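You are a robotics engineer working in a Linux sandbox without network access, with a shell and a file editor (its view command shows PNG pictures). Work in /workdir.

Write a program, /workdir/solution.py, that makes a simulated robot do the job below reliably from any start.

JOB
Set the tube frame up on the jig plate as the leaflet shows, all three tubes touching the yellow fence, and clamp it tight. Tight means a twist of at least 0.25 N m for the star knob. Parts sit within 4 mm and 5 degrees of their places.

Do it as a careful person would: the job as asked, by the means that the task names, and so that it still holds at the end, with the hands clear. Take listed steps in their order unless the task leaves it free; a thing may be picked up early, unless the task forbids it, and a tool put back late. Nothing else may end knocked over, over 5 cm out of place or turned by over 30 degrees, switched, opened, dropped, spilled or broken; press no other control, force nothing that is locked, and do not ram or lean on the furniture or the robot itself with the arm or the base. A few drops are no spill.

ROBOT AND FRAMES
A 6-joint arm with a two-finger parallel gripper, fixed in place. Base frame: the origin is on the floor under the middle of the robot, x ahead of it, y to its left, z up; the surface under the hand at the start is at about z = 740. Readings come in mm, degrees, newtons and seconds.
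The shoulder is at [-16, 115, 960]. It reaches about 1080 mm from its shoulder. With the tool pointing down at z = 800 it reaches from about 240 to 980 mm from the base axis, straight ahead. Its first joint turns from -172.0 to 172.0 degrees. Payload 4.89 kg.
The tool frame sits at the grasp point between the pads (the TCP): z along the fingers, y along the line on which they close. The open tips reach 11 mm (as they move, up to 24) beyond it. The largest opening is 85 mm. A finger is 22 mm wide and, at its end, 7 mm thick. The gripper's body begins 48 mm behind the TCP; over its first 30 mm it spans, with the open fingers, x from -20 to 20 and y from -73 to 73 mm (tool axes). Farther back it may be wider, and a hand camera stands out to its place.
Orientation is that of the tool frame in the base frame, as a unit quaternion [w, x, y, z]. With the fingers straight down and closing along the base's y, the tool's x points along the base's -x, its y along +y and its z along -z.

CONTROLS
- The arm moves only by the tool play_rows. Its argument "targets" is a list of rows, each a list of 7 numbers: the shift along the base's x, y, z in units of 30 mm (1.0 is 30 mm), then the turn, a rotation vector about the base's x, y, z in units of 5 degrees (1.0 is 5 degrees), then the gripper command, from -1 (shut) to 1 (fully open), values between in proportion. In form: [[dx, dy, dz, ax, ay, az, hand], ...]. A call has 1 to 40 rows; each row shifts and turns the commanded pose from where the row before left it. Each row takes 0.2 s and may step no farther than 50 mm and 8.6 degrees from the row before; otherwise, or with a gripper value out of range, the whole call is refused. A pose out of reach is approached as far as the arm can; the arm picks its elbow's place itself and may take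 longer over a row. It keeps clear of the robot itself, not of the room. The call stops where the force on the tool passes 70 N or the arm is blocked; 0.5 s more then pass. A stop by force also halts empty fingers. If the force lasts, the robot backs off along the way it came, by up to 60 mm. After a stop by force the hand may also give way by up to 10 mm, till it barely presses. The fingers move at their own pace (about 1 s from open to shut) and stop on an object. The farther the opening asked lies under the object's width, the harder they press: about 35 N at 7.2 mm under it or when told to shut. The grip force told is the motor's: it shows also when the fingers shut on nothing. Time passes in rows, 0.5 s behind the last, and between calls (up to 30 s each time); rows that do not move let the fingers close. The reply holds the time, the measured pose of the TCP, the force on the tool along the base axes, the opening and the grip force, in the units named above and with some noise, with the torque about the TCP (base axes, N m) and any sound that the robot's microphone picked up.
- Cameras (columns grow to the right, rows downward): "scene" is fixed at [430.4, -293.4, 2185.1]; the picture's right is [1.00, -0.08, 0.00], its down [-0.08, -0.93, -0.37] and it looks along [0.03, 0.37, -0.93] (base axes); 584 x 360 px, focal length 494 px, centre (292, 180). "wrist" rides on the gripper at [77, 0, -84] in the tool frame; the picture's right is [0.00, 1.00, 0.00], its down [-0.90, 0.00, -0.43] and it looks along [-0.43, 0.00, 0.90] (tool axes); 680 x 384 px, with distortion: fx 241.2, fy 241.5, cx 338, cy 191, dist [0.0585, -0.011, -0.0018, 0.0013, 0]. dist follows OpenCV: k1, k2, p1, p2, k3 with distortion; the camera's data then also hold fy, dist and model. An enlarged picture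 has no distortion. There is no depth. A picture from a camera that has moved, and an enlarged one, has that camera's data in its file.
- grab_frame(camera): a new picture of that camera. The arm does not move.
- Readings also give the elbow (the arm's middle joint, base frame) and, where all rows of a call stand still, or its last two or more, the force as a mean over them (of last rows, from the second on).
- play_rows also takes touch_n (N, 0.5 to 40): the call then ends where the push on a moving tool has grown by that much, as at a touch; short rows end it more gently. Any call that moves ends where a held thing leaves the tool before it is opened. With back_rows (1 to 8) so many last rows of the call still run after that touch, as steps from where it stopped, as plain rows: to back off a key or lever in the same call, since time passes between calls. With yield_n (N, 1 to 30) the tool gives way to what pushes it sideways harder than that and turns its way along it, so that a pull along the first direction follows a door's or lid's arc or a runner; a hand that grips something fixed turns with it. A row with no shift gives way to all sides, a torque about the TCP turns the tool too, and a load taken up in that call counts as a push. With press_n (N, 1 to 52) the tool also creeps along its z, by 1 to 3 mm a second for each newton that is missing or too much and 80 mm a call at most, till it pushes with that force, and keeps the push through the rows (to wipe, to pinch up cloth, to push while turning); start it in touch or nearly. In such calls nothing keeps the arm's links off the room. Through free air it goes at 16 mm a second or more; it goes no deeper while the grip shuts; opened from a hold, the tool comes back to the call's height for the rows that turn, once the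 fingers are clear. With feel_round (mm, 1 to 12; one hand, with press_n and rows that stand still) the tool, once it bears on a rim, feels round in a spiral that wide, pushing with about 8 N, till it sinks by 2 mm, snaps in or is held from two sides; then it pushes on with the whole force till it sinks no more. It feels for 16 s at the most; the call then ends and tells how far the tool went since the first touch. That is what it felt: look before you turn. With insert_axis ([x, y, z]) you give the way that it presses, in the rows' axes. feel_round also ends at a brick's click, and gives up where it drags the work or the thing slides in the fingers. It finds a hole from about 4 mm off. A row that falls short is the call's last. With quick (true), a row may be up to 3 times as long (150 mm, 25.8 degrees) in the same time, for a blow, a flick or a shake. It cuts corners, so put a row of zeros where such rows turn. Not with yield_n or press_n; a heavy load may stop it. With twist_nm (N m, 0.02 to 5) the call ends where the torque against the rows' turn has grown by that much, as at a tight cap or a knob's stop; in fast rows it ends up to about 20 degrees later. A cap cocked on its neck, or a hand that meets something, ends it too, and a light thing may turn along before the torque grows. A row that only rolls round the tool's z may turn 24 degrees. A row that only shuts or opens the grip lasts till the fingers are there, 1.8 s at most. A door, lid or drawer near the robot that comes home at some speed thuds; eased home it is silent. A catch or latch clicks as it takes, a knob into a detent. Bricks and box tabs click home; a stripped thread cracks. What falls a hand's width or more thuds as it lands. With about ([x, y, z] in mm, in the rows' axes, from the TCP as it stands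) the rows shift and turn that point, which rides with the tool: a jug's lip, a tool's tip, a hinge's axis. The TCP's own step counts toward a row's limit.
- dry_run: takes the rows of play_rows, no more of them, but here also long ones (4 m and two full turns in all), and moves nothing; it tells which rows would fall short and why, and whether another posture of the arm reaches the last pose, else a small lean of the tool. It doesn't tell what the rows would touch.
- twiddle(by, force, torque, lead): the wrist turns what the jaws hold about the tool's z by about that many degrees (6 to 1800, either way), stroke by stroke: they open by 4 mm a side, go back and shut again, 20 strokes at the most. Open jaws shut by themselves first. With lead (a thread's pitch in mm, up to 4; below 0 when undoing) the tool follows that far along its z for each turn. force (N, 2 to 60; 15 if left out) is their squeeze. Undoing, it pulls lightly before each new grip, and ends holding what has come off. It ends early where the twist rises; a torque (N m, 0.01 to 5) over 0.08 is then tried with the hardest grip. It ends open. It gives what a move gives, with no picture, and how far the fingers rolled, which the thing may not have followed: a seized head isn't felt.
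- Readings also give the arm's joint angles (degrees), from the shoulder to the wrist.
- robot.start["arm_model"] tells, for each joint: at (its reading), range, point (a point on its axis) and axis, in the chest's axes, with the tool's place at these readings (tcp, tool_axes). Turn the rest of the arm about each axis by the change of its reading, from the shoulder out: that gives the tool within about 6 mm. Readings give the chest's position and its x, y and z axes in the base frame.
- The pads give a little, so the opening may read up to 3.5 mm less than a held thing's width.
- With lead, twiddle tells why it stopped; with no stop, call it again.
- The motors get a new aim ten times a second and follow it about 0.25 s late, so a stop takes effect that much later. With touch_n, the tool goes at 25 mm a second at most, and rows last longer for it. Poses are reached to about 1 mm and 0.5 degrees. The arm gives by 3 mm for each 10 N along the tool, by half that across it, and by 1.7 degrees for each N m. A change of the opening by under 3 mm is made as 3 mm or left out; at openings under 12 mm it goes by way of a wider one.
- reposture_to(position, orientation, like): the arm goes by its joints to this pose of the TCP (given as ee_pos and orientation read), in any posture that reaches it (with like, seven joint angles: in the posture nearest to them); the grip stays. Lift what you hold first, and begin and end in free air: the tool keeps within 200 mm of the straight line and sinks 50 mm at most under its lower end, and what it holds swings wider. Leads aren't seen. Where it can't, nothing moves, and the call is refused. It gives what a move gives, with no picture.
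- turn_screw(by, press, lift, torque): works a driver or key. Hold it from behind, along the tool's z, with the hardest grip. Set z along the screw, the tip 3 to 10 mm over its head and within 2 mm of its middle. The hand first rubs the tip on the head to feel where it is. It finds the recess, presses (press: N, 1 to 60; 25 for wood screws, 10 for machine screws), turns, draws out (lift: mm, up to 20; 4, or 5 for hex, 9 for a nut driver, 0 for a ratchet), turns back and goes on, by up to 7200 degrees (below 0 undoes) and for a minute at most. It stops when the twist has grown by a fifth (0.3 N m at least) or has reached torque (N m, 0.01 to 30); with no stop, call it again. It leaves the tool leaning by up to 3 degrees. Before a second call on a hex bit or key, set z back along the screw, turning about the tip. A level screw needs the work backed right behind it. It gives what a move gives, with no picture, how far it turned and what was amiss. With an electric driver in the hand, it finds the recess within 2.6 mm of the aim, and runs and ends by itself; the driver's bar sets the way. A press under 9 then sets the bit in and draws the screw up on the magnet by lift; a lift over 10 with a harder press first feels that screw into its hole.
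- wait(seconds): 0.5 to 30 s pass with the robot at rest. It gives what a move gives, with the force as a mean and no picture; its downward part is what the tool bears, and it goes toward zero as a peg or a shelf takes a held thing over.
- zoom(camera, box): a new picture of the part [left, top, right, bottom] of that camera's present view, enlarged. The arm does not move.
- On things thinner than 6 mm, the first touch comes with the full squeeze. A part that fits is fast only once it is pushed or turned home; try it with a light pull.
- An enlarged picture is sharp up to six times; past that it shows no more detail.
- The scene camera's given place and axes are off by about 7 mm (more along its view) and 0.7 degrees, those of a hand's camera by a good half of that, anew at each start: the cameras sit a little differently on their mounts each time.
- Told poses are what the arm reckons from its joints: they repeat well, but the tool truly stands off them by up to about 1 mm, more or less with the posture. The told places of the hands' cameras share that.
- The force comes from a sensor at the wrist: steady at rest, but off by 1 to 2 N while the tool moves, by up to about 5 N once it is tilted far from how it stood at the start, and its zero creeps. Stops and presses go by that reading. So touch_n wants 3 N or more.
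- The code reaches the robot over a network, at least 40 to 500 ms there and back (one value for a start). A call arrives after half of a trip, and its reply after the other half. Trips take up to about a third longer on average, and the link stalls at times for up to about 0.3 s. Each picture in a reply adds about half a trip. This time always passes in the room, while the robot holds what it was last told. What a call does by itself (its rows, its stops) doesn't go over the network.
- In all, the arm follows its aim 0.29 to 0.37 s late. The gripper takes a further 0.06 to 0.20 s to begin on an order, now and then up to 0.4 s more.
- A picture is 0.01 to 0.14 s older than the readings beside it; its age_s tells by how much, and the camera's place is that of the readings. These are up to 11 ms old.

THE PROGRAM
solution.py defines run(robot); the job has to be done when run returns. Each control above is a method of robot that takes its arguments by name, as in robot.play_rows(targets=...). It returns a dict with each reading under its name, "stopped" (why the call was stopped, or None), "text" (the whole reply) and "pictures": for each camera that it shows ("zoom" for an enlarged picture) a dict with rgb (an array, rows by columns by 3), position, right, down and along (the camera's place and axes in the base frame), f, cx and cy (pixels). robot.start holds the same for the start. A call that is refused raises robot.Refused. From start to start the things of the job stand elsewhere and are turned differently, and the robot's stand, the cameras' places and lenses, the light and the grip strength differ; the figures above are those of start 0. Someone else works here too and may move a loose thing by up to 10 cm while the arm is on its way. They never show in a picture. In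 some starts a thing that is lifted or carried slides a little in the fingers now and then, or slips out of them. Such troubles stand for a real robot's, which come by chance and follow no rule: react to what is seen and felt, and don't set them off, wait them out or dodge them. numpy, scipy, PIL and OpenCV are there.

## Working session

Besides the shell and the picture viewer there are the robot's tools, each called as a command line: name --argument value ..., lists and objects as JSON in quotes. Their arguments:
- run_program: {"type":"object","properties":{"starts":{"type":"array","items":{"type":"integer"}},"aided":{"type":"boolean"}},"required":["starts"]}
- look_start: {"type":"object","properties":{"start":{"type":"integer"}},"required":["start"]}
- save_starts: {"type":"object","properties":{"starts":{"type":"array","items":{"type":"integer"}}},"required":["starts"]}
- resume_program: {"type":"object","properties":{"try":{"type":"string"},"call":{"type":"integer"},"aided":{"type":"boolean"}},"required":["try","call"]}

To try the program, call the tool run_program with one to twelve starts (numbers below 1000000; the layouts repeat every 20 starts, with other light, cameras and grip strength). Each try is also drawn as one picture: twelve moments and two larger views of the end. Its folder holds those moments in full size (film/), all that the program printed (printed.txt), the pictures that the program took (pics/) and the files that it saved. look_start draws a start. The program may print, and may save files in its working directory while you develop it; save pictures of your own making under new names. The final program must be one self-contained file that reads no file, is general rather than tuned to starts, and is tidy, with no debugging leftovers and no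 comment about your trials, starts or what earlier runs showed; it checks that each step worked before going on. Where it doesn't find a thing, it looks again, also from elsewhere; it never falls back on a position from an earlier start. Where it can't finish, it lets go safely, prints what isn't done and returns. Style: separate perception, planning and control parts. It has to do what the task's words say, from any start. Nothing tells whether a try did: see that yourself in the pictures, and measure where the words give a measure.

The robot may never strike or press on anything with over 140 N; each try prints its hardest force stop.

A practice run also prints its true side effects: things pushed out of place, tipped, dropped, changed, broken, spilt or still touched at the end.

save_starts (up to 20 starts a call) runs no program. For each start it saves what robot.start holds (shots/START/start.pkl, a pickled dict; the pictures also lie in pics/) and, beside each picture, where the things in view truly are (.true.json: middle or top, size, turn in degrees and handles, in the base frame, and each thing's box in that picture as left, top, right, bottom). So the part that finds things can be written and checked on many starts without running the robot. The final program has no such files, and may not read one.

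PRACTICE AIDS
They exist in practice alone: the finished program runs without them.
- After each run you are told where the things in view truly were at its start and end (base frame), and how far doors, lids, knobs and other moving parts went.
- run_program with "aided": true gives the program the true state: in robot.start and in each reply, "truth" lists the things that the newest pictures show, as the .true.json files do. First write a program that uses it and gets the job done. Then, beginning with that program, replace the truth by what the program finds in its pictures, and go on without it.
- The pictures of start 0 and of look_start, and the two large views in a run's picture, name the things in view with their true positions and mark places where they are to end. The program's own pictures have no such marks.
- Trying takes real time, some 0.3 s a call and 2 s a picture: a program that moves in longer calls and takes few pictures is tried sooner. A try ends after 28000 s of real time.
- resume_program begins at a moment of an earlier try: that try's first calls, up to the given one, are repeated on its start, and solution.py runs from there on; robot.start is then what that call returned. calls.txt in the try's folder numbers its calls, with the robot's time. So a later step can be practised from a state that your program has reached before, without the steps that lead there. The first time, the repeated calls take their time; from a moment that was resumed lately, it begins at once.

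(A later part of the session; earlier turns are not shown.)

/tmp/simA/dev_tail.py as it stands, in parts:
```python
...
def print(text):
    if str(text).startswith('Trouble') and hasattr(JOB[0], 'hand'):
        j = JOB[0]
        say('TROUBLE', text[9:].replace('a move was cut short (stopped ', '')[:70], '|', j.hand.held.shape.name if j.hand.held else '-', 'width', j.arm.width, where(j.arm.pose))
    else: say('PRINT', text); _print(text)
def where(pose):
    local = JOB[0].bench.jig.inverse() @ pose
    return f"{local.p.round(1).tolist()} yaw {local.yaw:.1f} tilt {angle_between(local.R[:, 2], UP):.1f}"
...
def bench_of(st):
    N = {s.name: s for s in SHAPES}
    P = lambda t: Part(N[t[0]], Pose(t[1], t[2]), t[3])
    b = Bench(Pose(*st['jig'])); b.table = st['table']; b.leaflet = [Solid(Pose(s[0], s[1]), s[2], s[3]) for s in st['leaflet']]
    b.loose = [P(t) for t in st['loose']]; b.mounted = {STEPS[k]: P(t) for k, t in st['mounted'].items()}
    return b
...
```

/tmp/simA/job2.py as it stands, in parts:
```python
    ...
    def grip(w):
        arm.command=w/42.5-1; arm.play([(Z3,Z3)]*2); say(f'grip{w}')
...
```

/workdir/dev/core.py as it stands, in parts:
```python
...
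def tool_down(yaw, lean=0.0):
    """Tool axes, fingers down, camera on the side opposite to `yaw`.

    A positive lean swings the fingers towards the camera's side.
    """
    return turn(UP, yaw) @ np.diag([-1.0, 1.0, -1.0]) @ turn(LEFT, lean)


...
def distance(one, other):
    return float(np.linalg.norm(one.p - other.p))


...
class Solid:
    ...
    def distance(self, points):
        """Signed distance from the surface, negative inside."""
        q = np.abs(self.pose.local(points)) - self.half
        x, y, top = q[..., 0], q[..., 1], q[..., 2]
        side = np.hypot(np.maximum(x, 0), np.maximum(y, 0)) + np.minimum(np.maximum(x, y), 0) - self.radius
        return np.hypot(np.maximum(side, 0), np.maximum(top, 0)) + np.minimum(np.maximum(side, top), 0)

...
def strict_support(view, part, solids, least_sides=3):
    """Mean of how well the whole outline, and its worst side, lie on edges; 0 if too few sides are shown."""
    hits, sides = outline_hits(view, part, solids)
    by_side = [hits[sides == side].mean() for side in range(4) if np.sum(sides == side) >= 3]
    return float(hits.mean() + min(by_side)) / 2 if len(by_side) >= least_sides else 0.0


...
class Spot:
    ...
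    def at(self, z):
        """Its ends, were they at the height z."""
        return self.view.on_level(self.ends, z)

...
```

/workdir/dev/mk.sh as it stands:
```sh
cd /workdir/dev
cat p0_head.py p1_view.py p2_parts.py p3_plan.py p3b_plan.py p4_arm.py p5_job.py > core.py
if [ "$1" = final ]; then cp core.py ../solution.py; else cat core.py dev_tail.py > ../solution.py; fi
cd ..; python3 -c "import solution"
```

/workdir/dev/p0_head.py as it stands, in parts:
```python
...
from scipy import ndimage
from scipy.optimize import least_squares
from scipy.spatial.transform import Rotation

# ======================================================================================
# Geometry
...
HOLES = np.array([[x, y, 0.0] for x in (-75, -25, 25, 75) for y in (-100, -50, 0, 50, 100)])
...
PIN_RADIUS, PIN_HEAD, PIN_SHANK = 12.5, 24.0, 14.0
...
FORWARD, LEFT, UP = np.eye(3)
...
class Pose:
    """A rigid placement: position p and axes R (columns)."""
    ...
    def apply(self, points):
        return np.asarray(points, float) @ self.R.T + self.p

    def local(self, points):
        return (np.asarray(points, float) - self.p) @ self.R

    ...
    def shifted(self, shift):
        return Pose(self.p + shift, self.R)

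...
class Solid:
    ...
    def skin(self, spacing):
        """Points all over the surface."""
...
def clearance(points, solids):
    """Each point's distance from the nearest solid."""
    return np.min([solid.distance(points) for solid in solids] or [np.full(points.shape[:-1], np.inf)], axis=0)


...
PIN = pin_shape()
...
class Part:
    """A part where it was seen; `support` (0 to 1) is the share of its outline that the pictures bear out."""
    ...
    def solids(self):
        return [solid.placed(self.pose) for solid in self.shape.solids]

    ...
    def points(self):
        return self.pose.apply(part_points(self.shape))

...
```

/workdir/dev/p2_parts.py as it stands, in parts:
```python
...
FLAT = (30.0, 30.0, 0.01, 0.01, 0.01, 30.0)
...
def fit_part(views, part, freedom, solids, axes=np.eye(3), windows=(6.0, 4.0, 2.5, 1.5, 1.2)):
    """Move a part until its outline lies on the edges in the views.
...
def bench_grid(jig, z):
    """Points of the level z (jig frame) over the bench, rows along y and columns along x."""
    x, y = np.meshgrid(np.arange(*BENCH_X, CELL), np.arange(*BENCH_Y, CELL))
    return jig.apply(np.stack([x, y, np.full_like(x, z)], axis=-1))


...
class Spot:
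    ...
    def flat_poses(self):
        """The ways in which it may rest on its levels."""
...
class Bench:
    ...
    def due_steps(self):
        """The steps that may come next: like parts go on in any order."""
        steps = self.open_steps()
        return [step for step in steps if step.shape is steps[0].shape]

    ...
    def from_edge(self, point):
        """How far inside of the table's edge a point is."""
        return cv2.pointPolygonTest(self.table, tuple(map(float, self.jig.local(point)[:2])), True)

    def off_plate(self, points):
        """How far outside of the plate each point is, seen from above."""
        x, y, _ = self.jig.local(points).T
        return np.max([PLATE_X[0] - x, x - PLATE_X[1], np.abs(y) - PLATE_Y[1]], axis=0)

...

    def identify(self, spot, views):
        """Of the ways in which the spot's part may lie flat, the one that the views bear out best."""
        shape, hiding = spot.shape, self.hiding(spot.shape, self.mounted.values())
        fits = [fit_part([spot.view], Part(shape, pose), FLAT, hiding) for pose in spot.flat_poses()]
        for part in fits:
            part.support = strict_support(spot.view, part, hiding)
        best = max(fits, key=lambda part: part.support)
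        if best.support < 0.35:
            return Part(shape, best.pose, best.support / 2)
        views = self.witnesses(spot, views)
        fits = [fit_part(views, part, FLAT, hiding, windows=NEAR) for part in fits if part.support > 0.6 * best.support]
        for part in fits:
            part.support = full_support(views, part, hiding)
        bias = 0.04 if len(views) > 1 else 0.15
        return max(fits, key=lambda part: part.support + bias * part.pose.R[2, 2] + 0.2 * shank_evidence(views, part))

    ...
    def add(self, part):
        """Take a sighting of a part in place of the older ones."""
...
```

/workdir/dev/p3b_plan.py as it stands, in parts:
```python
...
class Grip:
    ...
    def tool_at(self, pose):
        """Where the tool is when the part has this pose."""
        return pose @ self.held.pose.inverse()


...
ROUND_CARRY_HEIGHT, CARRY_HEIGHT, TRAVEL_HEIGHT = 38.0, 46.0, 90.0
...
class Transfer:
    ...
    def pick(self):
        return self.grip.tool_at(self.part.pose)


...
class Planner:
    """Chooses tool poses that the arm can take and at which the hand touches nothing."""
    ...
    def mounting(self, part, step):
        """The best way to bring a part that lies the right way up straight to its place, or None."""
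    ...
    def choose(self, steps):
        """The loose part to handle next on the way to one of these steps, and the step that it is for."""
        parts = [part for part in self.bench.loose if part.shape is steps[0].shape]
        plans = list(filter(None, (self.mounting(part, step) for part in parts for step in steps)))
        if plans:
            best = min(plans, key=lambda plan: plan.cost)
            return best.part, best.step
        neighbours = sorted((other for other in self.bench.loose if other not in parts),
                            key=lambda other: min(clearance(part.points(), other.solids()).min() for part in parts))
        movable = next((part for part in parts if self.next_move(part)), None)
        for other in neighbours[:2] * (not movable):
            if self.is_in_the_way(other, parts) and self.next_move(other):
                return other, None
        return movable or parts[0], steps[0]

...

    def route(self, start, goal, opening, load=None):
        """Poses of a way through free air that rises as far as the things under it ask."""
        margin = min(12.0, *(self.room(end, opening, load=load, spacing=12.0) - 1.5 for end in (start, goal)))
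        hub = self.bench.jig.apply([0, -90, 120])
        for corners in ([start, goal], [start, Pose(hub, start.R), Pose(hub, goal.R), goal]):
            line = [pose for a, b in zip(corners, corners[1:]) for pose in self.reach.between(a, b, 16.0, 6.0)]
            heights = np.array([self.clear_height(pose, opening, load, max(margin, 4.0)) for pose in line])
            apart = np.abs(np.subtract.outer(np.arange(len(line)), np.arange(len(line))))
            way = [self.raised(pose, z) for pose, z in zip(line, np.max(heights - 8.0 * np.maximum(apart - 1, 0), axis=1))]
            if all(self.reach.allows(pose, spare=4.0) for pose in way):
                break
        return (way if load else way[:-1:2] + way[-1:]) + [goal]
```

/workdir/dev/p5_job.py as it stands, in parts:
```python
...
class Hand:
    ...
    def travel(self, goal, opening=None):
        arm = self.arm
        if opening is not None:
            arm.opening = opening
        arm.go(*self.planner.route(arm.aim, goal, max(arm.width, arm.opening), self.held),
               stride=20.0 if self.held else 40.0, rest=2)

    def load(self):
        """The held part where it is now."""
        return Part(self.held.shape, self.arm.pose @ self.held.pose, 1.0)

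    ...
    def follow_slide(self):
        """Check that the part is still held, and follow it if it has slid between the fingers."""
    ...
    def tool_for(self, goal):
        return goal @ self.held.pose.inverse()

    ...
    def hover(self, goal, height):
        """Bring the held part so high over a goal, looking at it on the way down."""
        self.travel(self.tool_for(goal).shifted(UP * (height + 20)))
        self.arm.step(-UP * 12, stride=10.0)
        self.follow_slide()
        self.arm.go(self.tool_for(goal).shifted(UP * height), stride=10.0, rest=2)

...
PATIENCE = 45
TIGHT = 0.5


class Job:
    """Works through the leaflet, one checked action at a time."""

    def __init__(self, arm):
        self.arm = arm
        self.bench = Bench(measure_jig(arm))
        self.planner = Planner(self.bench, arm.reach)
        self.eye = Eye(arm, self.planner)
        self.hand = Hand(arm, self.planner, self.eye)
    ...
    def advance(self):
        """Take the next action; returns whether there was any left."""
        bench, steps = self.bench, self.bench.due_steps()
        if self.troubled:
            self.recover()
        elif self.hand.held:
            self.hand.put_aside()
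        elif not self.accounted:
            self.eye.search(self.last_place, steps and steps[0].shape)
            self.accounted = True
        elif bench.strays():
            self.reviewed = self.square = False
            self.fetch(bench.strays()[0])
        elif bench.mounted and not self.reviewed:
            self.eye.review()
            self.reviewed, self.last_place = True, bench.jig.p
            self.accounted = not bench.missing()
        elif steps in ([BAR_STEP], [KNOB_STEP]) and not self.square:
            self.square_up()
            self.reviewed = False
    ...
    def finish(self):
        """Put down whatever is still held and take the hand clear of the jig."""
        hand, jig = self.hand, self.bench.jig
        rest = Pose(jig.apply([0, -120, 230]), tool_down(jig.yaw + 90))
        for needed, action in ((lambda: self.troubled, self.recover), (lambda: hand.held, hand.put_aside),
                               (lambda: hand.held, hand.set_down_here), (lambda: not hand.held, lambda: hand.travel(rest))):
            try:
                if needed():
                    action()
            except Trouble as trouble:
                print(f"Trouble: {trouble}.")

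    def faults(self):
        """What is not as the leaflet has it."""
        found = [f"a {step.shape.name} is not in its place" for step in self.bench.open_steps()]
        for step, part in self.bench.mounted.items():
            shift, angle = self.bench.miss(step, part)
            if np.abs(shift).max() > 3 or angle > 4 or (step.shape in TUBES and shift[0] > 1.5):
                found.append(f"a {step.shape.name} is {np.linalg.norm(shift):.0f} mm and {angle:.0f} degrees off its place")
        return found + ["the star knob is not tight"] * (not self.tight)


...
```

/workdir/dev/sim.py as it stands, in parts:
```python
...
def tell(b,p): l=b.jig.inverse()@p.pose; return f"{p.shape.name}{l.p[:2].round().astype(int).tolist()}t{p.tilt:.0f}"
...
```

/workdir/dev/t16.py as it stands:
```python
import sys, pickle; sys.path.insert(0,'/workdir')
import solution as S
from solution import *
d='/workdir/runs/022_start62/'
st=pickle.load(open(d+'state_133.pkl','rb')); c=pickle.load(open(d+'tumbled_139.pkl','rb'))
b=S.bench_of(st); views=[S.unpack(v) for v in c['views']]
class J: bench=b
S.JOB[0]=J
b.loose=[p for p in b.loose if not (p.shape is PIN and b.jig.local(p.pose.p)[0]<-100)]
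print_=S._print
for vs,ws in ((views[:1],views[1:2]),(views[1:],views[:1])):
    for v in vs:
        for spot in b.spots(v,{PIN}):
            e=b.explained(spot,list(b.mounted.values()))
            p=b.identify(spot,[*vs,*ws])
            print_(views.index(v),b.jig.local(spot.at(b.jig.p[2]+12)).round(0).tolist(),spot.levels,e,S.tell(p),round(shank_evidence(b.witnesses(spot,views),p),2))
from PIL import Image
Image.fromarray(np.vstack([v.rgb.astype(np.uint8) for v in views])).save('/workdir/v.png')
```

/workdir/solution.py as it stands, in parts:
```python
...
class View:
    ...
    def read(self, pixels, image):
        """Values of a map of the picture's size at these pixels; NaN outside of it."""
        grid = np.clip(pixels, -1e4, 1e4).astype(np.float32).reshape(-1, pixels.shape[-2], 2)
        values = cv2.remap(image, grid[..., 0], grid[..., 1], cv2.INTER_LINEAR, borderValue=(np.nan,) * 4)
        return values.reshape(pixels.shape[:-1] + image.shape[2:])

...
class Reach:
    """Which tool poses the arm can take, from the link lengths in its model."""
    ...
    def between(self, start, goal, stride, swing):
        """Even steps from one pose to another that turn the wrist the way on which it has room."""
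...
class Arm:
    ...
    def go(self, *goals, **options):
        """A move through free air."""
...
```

View /workdir/v.png

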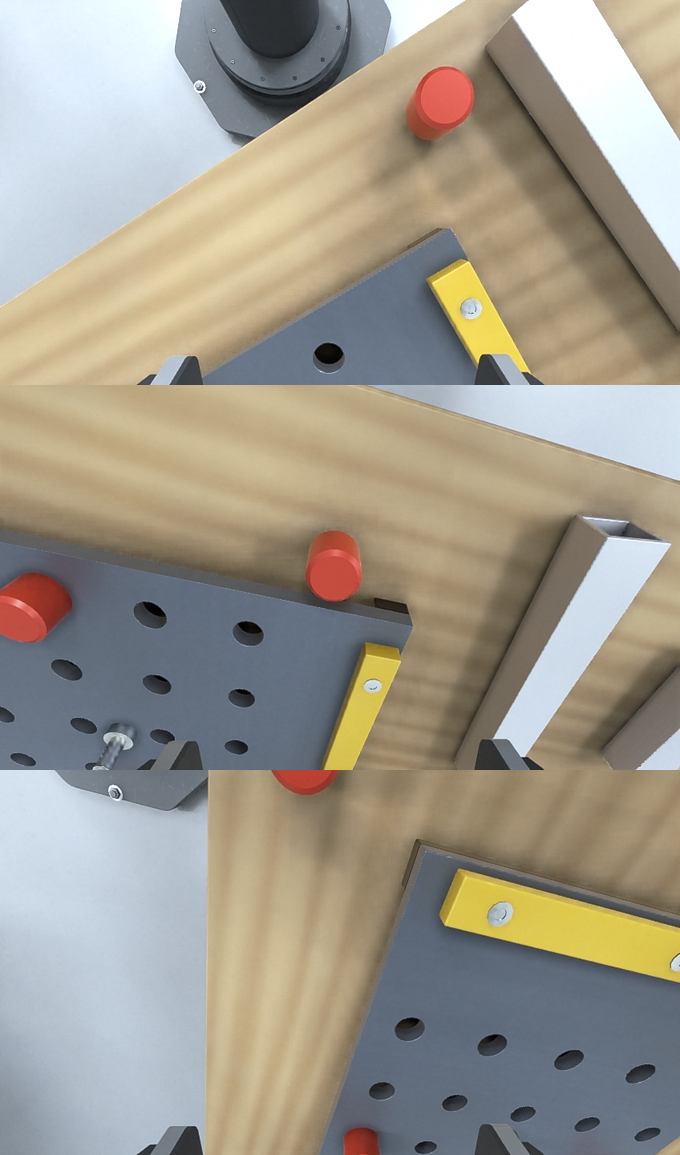

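```bash
cd /workdir/dev; mkdir -p old3; cp p*.py dev_tail.py old3/; python3 - <<'E'
import re
def sub(f, a, b):
    s=open(f).read(); assert s.count(a)==1, (f, a, s.count(a)); open(f,'w').write(s.replace(a,b))
sub('p0_head.py', "from scipy.optimize import least_squares\n", "from scipy.optimize import least_squares\nfrom scipy.sparse.csgraph import dijkstra\nfrom scipy.spatial.distance import cdist\n")
sub('p2_parts.py', '''        fits = [fit_part([spot.view], Part(shape, pose), FLAT, hiding) for pose in spot.flat_poses()]
''', '''        fits = [fit_part([spot.view], Part(shape, pose), FLAT, hiding) for pose in spot.flat_poses()]
        fits += [Part(PIN, Pose(part.pose.p, self.jig.R)) for part in fits if self.may_be_seated(part)]
''')
sub('p2_parts.py', '''    def identify(self, spot, views):
''', '''    def may_be_seated(self, part):
        """Whether this is a pin whose head stands on the plate right over a hole."""
        seats = self.jig.apply(HOLES + UP * PIN_HEAD / 2)
        return part.shape is PIN and part.tilt > 170 and np.linalg.norm(seats - part.pose.p, axis=1).min() < 4

    def identify(self, spot, views):
''')
sub('p3b_plan.py', '''    def route(self, start, goal, opening, load=None):
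''', '''    def hazards(self, spots):
        """How easily a pin that fell at each spot would get away.

        It bounces off whatever stands there, rolls far on the plate, and is lost over the table's edge.
        """
        bench = self.bench
        crowded = (clearance(spots, bench.solids()) < 26) | (clearance(spots, bench.leaflet) < 90)
        nearness = np.exp(-np.array([bench.from_edge(spot) for spot in spots]) / 120)
        return (0.05 + nearness) * (1 + 1.5 * (bench.off_plate(spots) < 10) + 10 * crowded)

    def detour(self, start, goal, pin):
        """The corners of the least hazardous way for a held pin."""
        spots = np.vstack([start.apply(pin.pose.p), goal.apply(pin.pose.p), *bench_grid(self.bench.jig, 0)[::8, ::8]])
        spots[:, 2] = self.bench.table_z + ROUND_CARRY_HEIGHT + PIN_SHANK
        stretch = np.linalg.norm(spots - self.reach.shoulder, axis=1)
        spots = spots[stretch <= max(self.reach.arm_length, *stretch[:2])]
        hazards, apart = self.hazards(spots), cdist(spots, spots) + 1e-3
        _, onward = dijkstra(np.where(apart < 38, apart * np.add.outer(hazards, hazards), 0), indices=1, return_predecessors=True)
        track = [0]
        while track[-1] != 1:
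            track.append(onward[track[-1]] if onward[track[-1]] > 0 else 1)
        gone = np.cumsum(apart[track[:-1], track[1:]])
        line = self.reach.between(start, goal, 2.0, 1.0)
        corners = [line[round(share * (len(line) - 1))] for share in gone[:-1] / gone[-1]]
        shifts = [(spots[node] - pose.apply(pin.pose.p)) * (1, 1, 0) for node, pose in zip(track[1:], corners)]
        return [start, *map(Pose.shifted, corners, shifts), goal]

    def route(self, start, goal, opening, load=None):
''')
sub('p3b_plan.py', '''        for corners in ([start, goal], [start, Pose(hub, start.R), Pose(hub, goal.R), goal]):
            line = [pose for a, b in zip(corners, corners[1:]) for pose in self.reach.between(a, b, 16.0, 6.0)]
''', '''        shortest = self.detour(start, goal, load) if load and load.shape is PIN else [start, goal]
        for corners in (shortest, [start, Pose(hub, start.R), Pose(hub, goal.R), goal]):
            line = [start] + [pose for a, b in zip(corners, corners[1:]) for pose in self.reach.between(a, b, 16.1, 6.0)[1:]]
''')
sub('p5_job.py', '''        arm.go(*self.planner.route(arm.aim, goal, max(arm.width, arm.opening), self.held),
               stride=20.0 if self.held else 40.0, rest=2)
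''', '''        stride = 40.0 if not self.held else 10.0 if self.held.shape.is_round else 20.0
        arm.go(*self.planner.route(arm.aim, goal, max(arm.width, arm.opening), self.held), stride=stride, rest=2)
''')
sub('p5_job.py', '''        self.travel(self.tool_for(goal).shifted(UP * (height + 20)))
        self.arm.step(-UP * 12, stride=10.0)
        self.follow_slide()
''', '''        self.travel(self.tool_for(goal).shifted(UP * (height + 12)))
        self.follow_slide()
''')
E
sh mk.sh; export OMP_NUM_THREADS=1 OPENBLAS_NUM_THREADS=1; python3 t16.py; cat > t17.py <<'E'
import sys, pickle, time, glob; sys.path.insert(0,'/workdir')
import solution as S
from solution import *
from PIL import Image, ImageDraw
print_=S._print
ims=[]
for n in sys.argv[1:]:
    d=f'/workdir/runs/022_start{n}/'
    f=sorted(glob.glob(d+'state_*.pkl'))[1]
    b=S.bench_of(pickle.load(open(f,'rb'))); start=pickle.load(open(d+'start.pkl','rb'))
    pl=Planner(b,Reach(start))
    im=Image.new('RGB',(600,270),'white'); dr=ImageDraw.Draw(im)
    P=lambda p:tuple((b.jig.local(p)[:2]*[0.5,-0.5]+[300,150]).tolist())
    dr.polygon([P(b.jig.apply([*q[0],0])) for q in b.table],outline='brown')
    for s in b.solids():
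        for q in s.skin(10): dr.point(P(q),fill='grey')
    while b.due_steps()[0].shape is PIN:
        part,step=pl.choose(b.due_steps()); plan=step and pl.mounting(part,step)
        if not plan: break
        b.loose.remove(part)
        t=time.time()
        way=pl.route(plan.pick.shifted(UP*36),plan.grip.tool_at(plan.goal).shifted(UP*30),25,plan.grip.held)
        foot=[w.apply(plan.grip.held.points())[:,2].min()-b.table_z for w in way]
        print_(n,len(way),'foot',round(min(foot)),round(max(foot)),'%.2fs'%(time.time()-t))
        for u,v,h in zip(way,way[1:],foot): dr.line([P(u.apply(plan.grip.held.pose.p)),P(v.apply(plan.grip.held.pose.p))],fill='red' if h>45 else 'blue',width=2)
        b.mounted[step]=Part(PIN,plan.goal)
    ims.append(np.array(im))
Image.fromarray(np.vstack([np.hstack(ims[k:k+2]) for k in range(0,len(ims),2)])).save('/workdir/v.png')
print_(pl.reach.arm_length)
E
python3 t17.py 62 53 54 56 57 58 61 63 | tr '\n' ';'
```

```text
0 [[-163.0, -180.0, 12.0], [-193.0, -173.0, 12.0]] [np.float64(740.0011244444934)] False stop pin [-180.3, -176.1, 2.0] yaw 18.8 tilt 0.0 s0.77 0.02
1 [[-113.0, -168.0, 12.0], [-110.0, -136.0, 12.0]] [np.float64(740.0011244444934), np.float64(764.0011244444934)] False stop pin [-111.0, -148.6, 2.0] yaw 55.8 tilt 0.0 s0.70 0.07
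1 [[10.0, -118.0, 12.0], [42.0, -79.0, 12.0]] [np.float64(764.0011244444934)] True stop pin [23.7, -100.8, 12.0] yaw -171.5 tilt 180.0 s0.76 -0.01
2 [[-169.0, -185.0, 12.0], [-174.0, -164.0, 12.0]] [np.float64(740.0011244444934)] False stop pin [-172.3, -172.0, -11.5] yaw -132.6 tilt 90.0 s0.02 -0.03
2 [[27.0, -99.0, 12.0], [-1.0, -106.0, 12.0]] [np.float64(764.0011244444934)] False stop pin [23.5, -100.6, 12.0] yaw -134.2 tilt 180.0 s0.75 -0.08
62 33 foot 38 40 0.36s;62 29 foot 38 46 0.16s;62 19 foot 38 46 0.14s;62 35 foot 38 40 0.17s;53 32 foot 38 40 0.29s;53 46 foot 38 81 0.31s;53 42 foot 38 40 0.17s;53 30 foot 38 40 0.25s;54 11 foot 38 40 0.10s;54 38 foot 38 81 0.16s;54 26 foot 38 80 0.13s;54 39 foot 38 40 0.28s;56 23 foot 38 40 0.19s;56 26 foot 38 40 0.17s;56 38 foot 38 40 0.23s;56 17 foot 38 40 0.12s;57 27 foot 38 40 0.24s;57 41 foot 38 81 0.23s;57 47 foot 38 40 0.26s;57 10 foot 38 40 0.12s;58 28 foot 38 40 0.29s;58 35 foot 38 71 0.27s;58 30 foot 38 40 0.16s;58 6 foot 38 40 0.22s;61 36 foot 38 40 0.11s;61 49 foot 38 81 0.17s;61 27 foot 38 40 0.13s;63 26 foot 38 71 0.24s;63 23 foot 38 81 0.16s;63 19 foot 38 40 0.12s;63 58 foot 38 81 0.20s;816.9835530637106;
```

View /workdir/v.png

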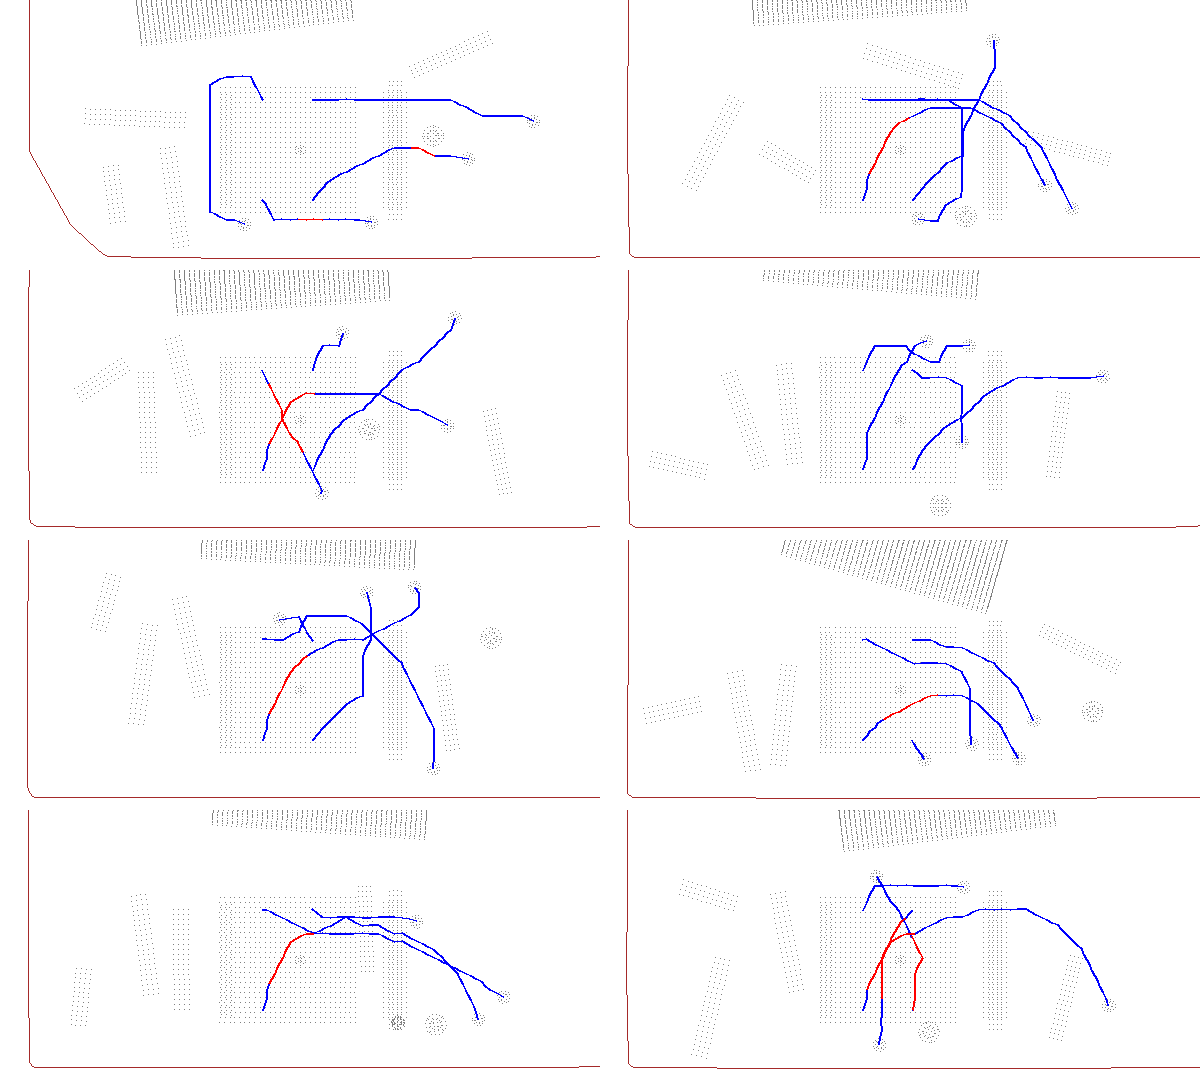

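```bash
cd /workdir/dev; export OMP_NUM_THREADS=1 OPENBLAS_NUM_THREADS=1; cat >> t16.py <<'E'
for v in views[1:]:
  for spot in b.spots(v,{PIN}):
    if b.jig.local(spot.at(b.jig.p[2]+12)).mean(axis=0)[0]<-50: continue
    hiding=b.hiding(PIN,b.mounted.values())
    fits=[fit_part([spot.view], Part(PIN, pose), FLAT, hiding) for pose in spot.flat_poses()]
    fits+=[Part(PIN, Pose(part.pose.p, b.jig.R)) for part in fits if b.may_be_seated(part)]
    for p in fits:
        p.support=strict_support(spot.view,p,hiding)
        if p.support>0.2: print_(S.tell(p))
    print_('--')
E
python3 t16.py | tail -12
```

```text
stop pin [23.7, -100.8, 12.0] yaw -0.0 tilt 0.0 s0.31
--
stop pin [23.6, -100.0, 12.5] yaw 32.6 tilt 90.0 s0.70
stop pin [17.7, -101.9, 12.5] yaw -58.6 tilt 90.0 s0.26
stop pin [18.4, -102.1, 12.5] yaw -88.0 tilt 90.0 s0.31
stop pin [22.1, -100.5, 12.5] yaw 44.8 tilt 90.0 s0.75
stop pin [22.0, -100.4, 12.5] yaw 20.4 tilt 90.0 s0.74
stop pin [18.2, -101.2, 12.5] yaw 118.2 tilt 90.0 s0.29
stop pin [16.9, -99.9, 12.5] yaw 107.5 tilt 90.0 s0.24
stop pin [22.6, -100.3, 12.0] yaw -129.1 tilt 180.0 s0.96
stop pin [22.6, -100.3, 12.0] yaw -0.0 tilt 0.0 s0.34
--
```

```bash
cd /workdir/dev; export OMP_NUM_THREADS=1 OPENBLAS_NUM_THREADS=1; python3 - <<'E'
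def sub(f, a, b):
    s=open(f).read(); assert s.count(a)==1, (f, a, s.count(a)); open(f,'w').write(s.replace(a,b))
sub('p2_parts.py', '''        fits += [Part(PIN, Pose(part.pose.p, self.jig.R)) for part in fits if self.may_be_seated(part)]
''', '''        fits += [fit_part([spot.view], seated, FLAT, hiding) for part in fits for seated in self.seats_near(part)]
''')
sub('p2_parts.py', '''    def may_be_seated(self, part):
        """Whether this is a pin whose head stands on the plate right over a hole."""
        seats = self.jig.apply(HOLES + UP * PIN_HEAD / 2)
        return part.shape is PIN and part.tilt > 170 and np.linalg.norm(seats - part.pose.p, axis=1).min() < 4
''', '''    def seats_near(self, part):
        """A pin that seems to stand on its head on the plate may as well sit in a hole there."""
        seats = self.jig.apply(HOLES + UP * PIN_HEAD / 2) if part.shape is PIN and part.tilt > 170 else []
        return [Part(PIN, Pose(seat, self.jig.R)) for seat in seats if np.linalg.norm(seat - part.pose.p) < 8]
''')
sub('p3b_plan.py', "(clearance(spots, bench.solids()) < 26)", "(clearance(spots, bench.solids()) < 44)")
sub('p3b_plan.py', "        spots[:, 2] = self.bench.table_z + ROUND_CARRY_HEIGHT + PIN_SHANK\n", "        spots[:, 2] = self.bench.table_z + ROUND_CARRY_HEIGHT + PIN_SHANK + 20\n")
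sub('p3b_plan.py', "How easily a pin that fell at each spot would get away.", "How easily a pin would get away if it fell from the fingers at each of these spots.")
E
sh mk.sh; sed -i '/^for v in views\[1:\]:/,$d' t16.py; python3 t16.py;python3 t17.py 62 53 54 56 57 58 61 63 | tr '\n' ';'
```

```text
0 [[-163.0, -180.0, 12.0], [-193.0, -173.0, 12.0]] [np.float64(740.0011244444934)] False stop pin [-180.3, -176.1, 2.0] yaw 18.8 tilt 0.0 s0.77 0.02
1 [[-113.0, -168.0, 12.0], [-110.0, -136.0, 12.0]] [np.float64(740.0011244444934), np.float64(764.0011244444934)] False stop pin [-111.0, -148.6, 2.0] yaw 55.8 tilt 0.0 s0.70 0.07
1 [[10.0, -118.0, 12.0], [42.0, -79.0, 12.0]] [np.float64(764.0011244444934)] True stop pin [25.1, -99.3, 12.0] yaw -17.8 tilt 0.0 s0.76 -0.01
2 [[-169.0, -185.0, 12.0], [-174.0, -164.0, 12.0]] [np.float64(740.0011244444934)] False stop pin [-172.3, -172.0, -11.5] yaw -132.6 tilt 90.0 s0.02 -0.03
2 [[27.0, -99.0, 12.0], [-1.0, -106.0, 12.0]] [np.float64(764.0011244444934)] False stop pin [25.0, -99.5, 12.0] yaw -6.5 tilt 0.0 s0.90 0.03
62 33 foot 38 40 0.37s;62 29 foot 38 46 0.16s;62 21 foot 38 40 0.15s;62 37 foot 38 40 0.19s;53 33 foot 38 40 0.29s;53 46 foot 38 40 0.27s;53 42 foot 38 40 0.16s;53 32 foot 38 40 0.26s;54 11 foot 38 40 0.10s;54 38 foot 38 40 0.13s;54 43 foot 38 40 0.12s;54 39 foot 38 40 0.26s;56 19 foot 38 40 0.17s;56 26 foot 38 40 0.17s;56 38 foot 38 40 0.20s;56 17 foot 38 40 0.12s;57 28 foot 38 40 0.23s;57 43 foot 38 40 0.19s;57 47 foot 38 40 0.25s;57 10 foot 38 40 0.12s;58 28 foot 38 40 0.27s;58 33 foot 38 40 0.26s;58 29 foot 38 40 0.16s;58 6 foot 38 40 0.22s;61 36 foot 38 40 0.11s;61 49 foot 38 40 0.17s;61 26 foot 38 40 0.13s;63 28 foot 38 40 0.22s;63 24 foot 38 40 0.15s;63 19 foot 38 40 0.13s;63 58 foot 38 40 0.19s;816.9835530637106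;
```

View /workdir/v.png

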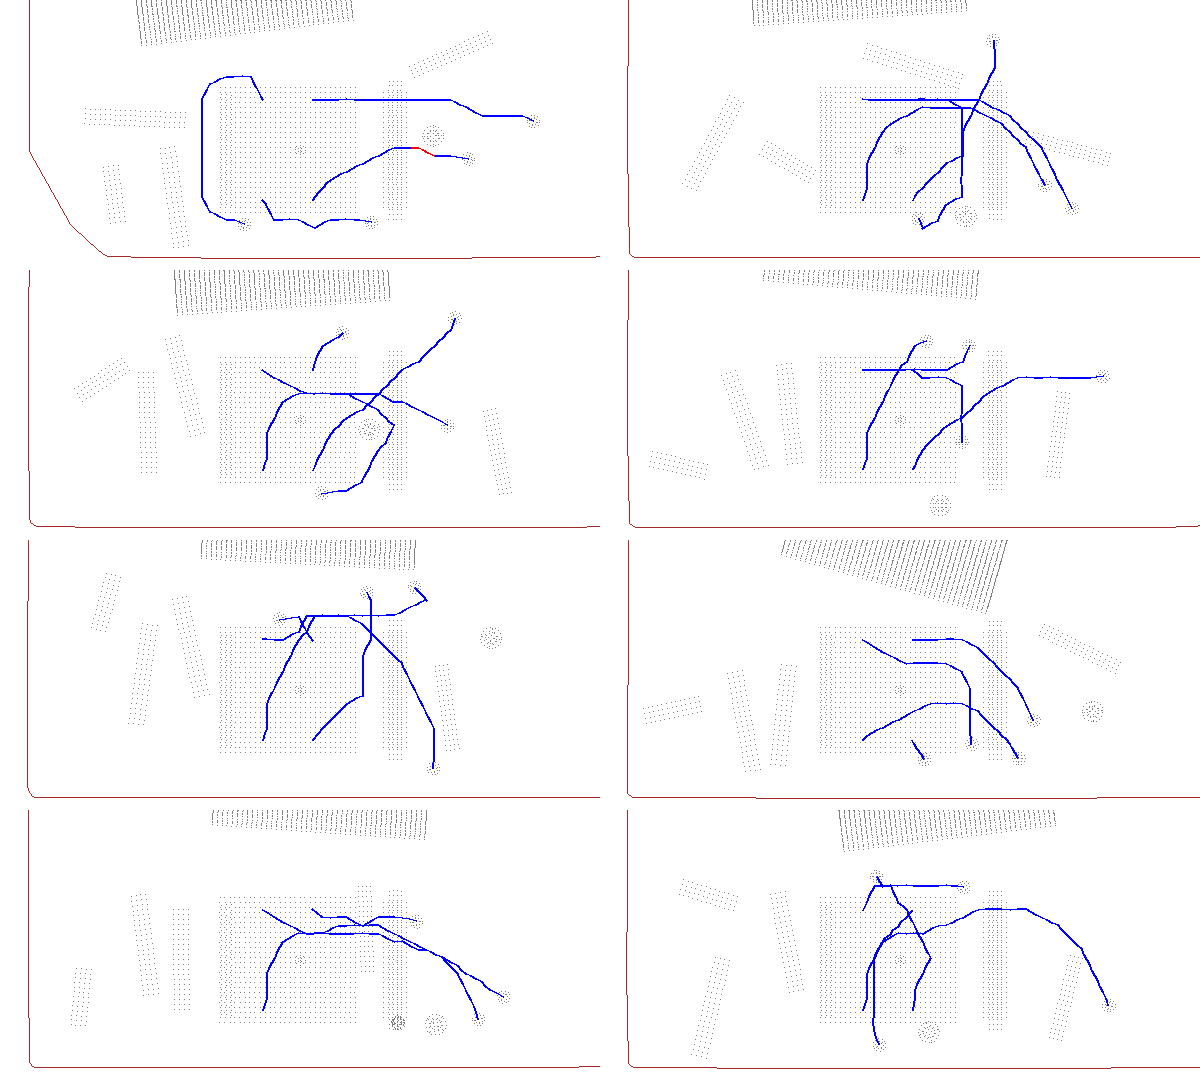

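```bash
cd /workdir/dev; python3 - <<'E'
def sub(f, a, b):
    s=open(f).read(); assert s.count(a)==1, (f, a, s.count(a)); open(f,'w').write(s.replace(a,b))
sub('p3b_plan.py', "best = min(plans, key=lambda plan: plan.cost)", "best = min(plans, key=lambda plan: plan.cost + distance(plan.part.pose, plan.goal) / 150)")
s=open('p5_job.py').read()
a=s.index("        rest = Pose(jig.apply([0, -120, 230])"); b=s.index("    def faults(self):")
s=s[:a]+'''        if self.troubled:
            attempt(self.recover)
        for release in (hand.put_aside, hand.set_down_here):
            if hand.held:
                attempt(release)
        if not hand.held:
            attempt(hand.travel, Pose(jig.apply([0, -120, 230]), tool_down(jig.yaw + 90)))

'''+s[b:]
s=s.replace('''TIGHT = 0.5

''','''TIGHT = 0.5


def attempt(action, *arguments):
    """Take an action, and only tell of any trouble with it."""
    try:
        action(*arguments)
    except Trouble as trouble:
        print(f"Trouble: {trouble}.")

''',1)
open('p5_job.py','w').write(s)
E
sh mk.sh; cat cfg.json
```

```text
{}
```

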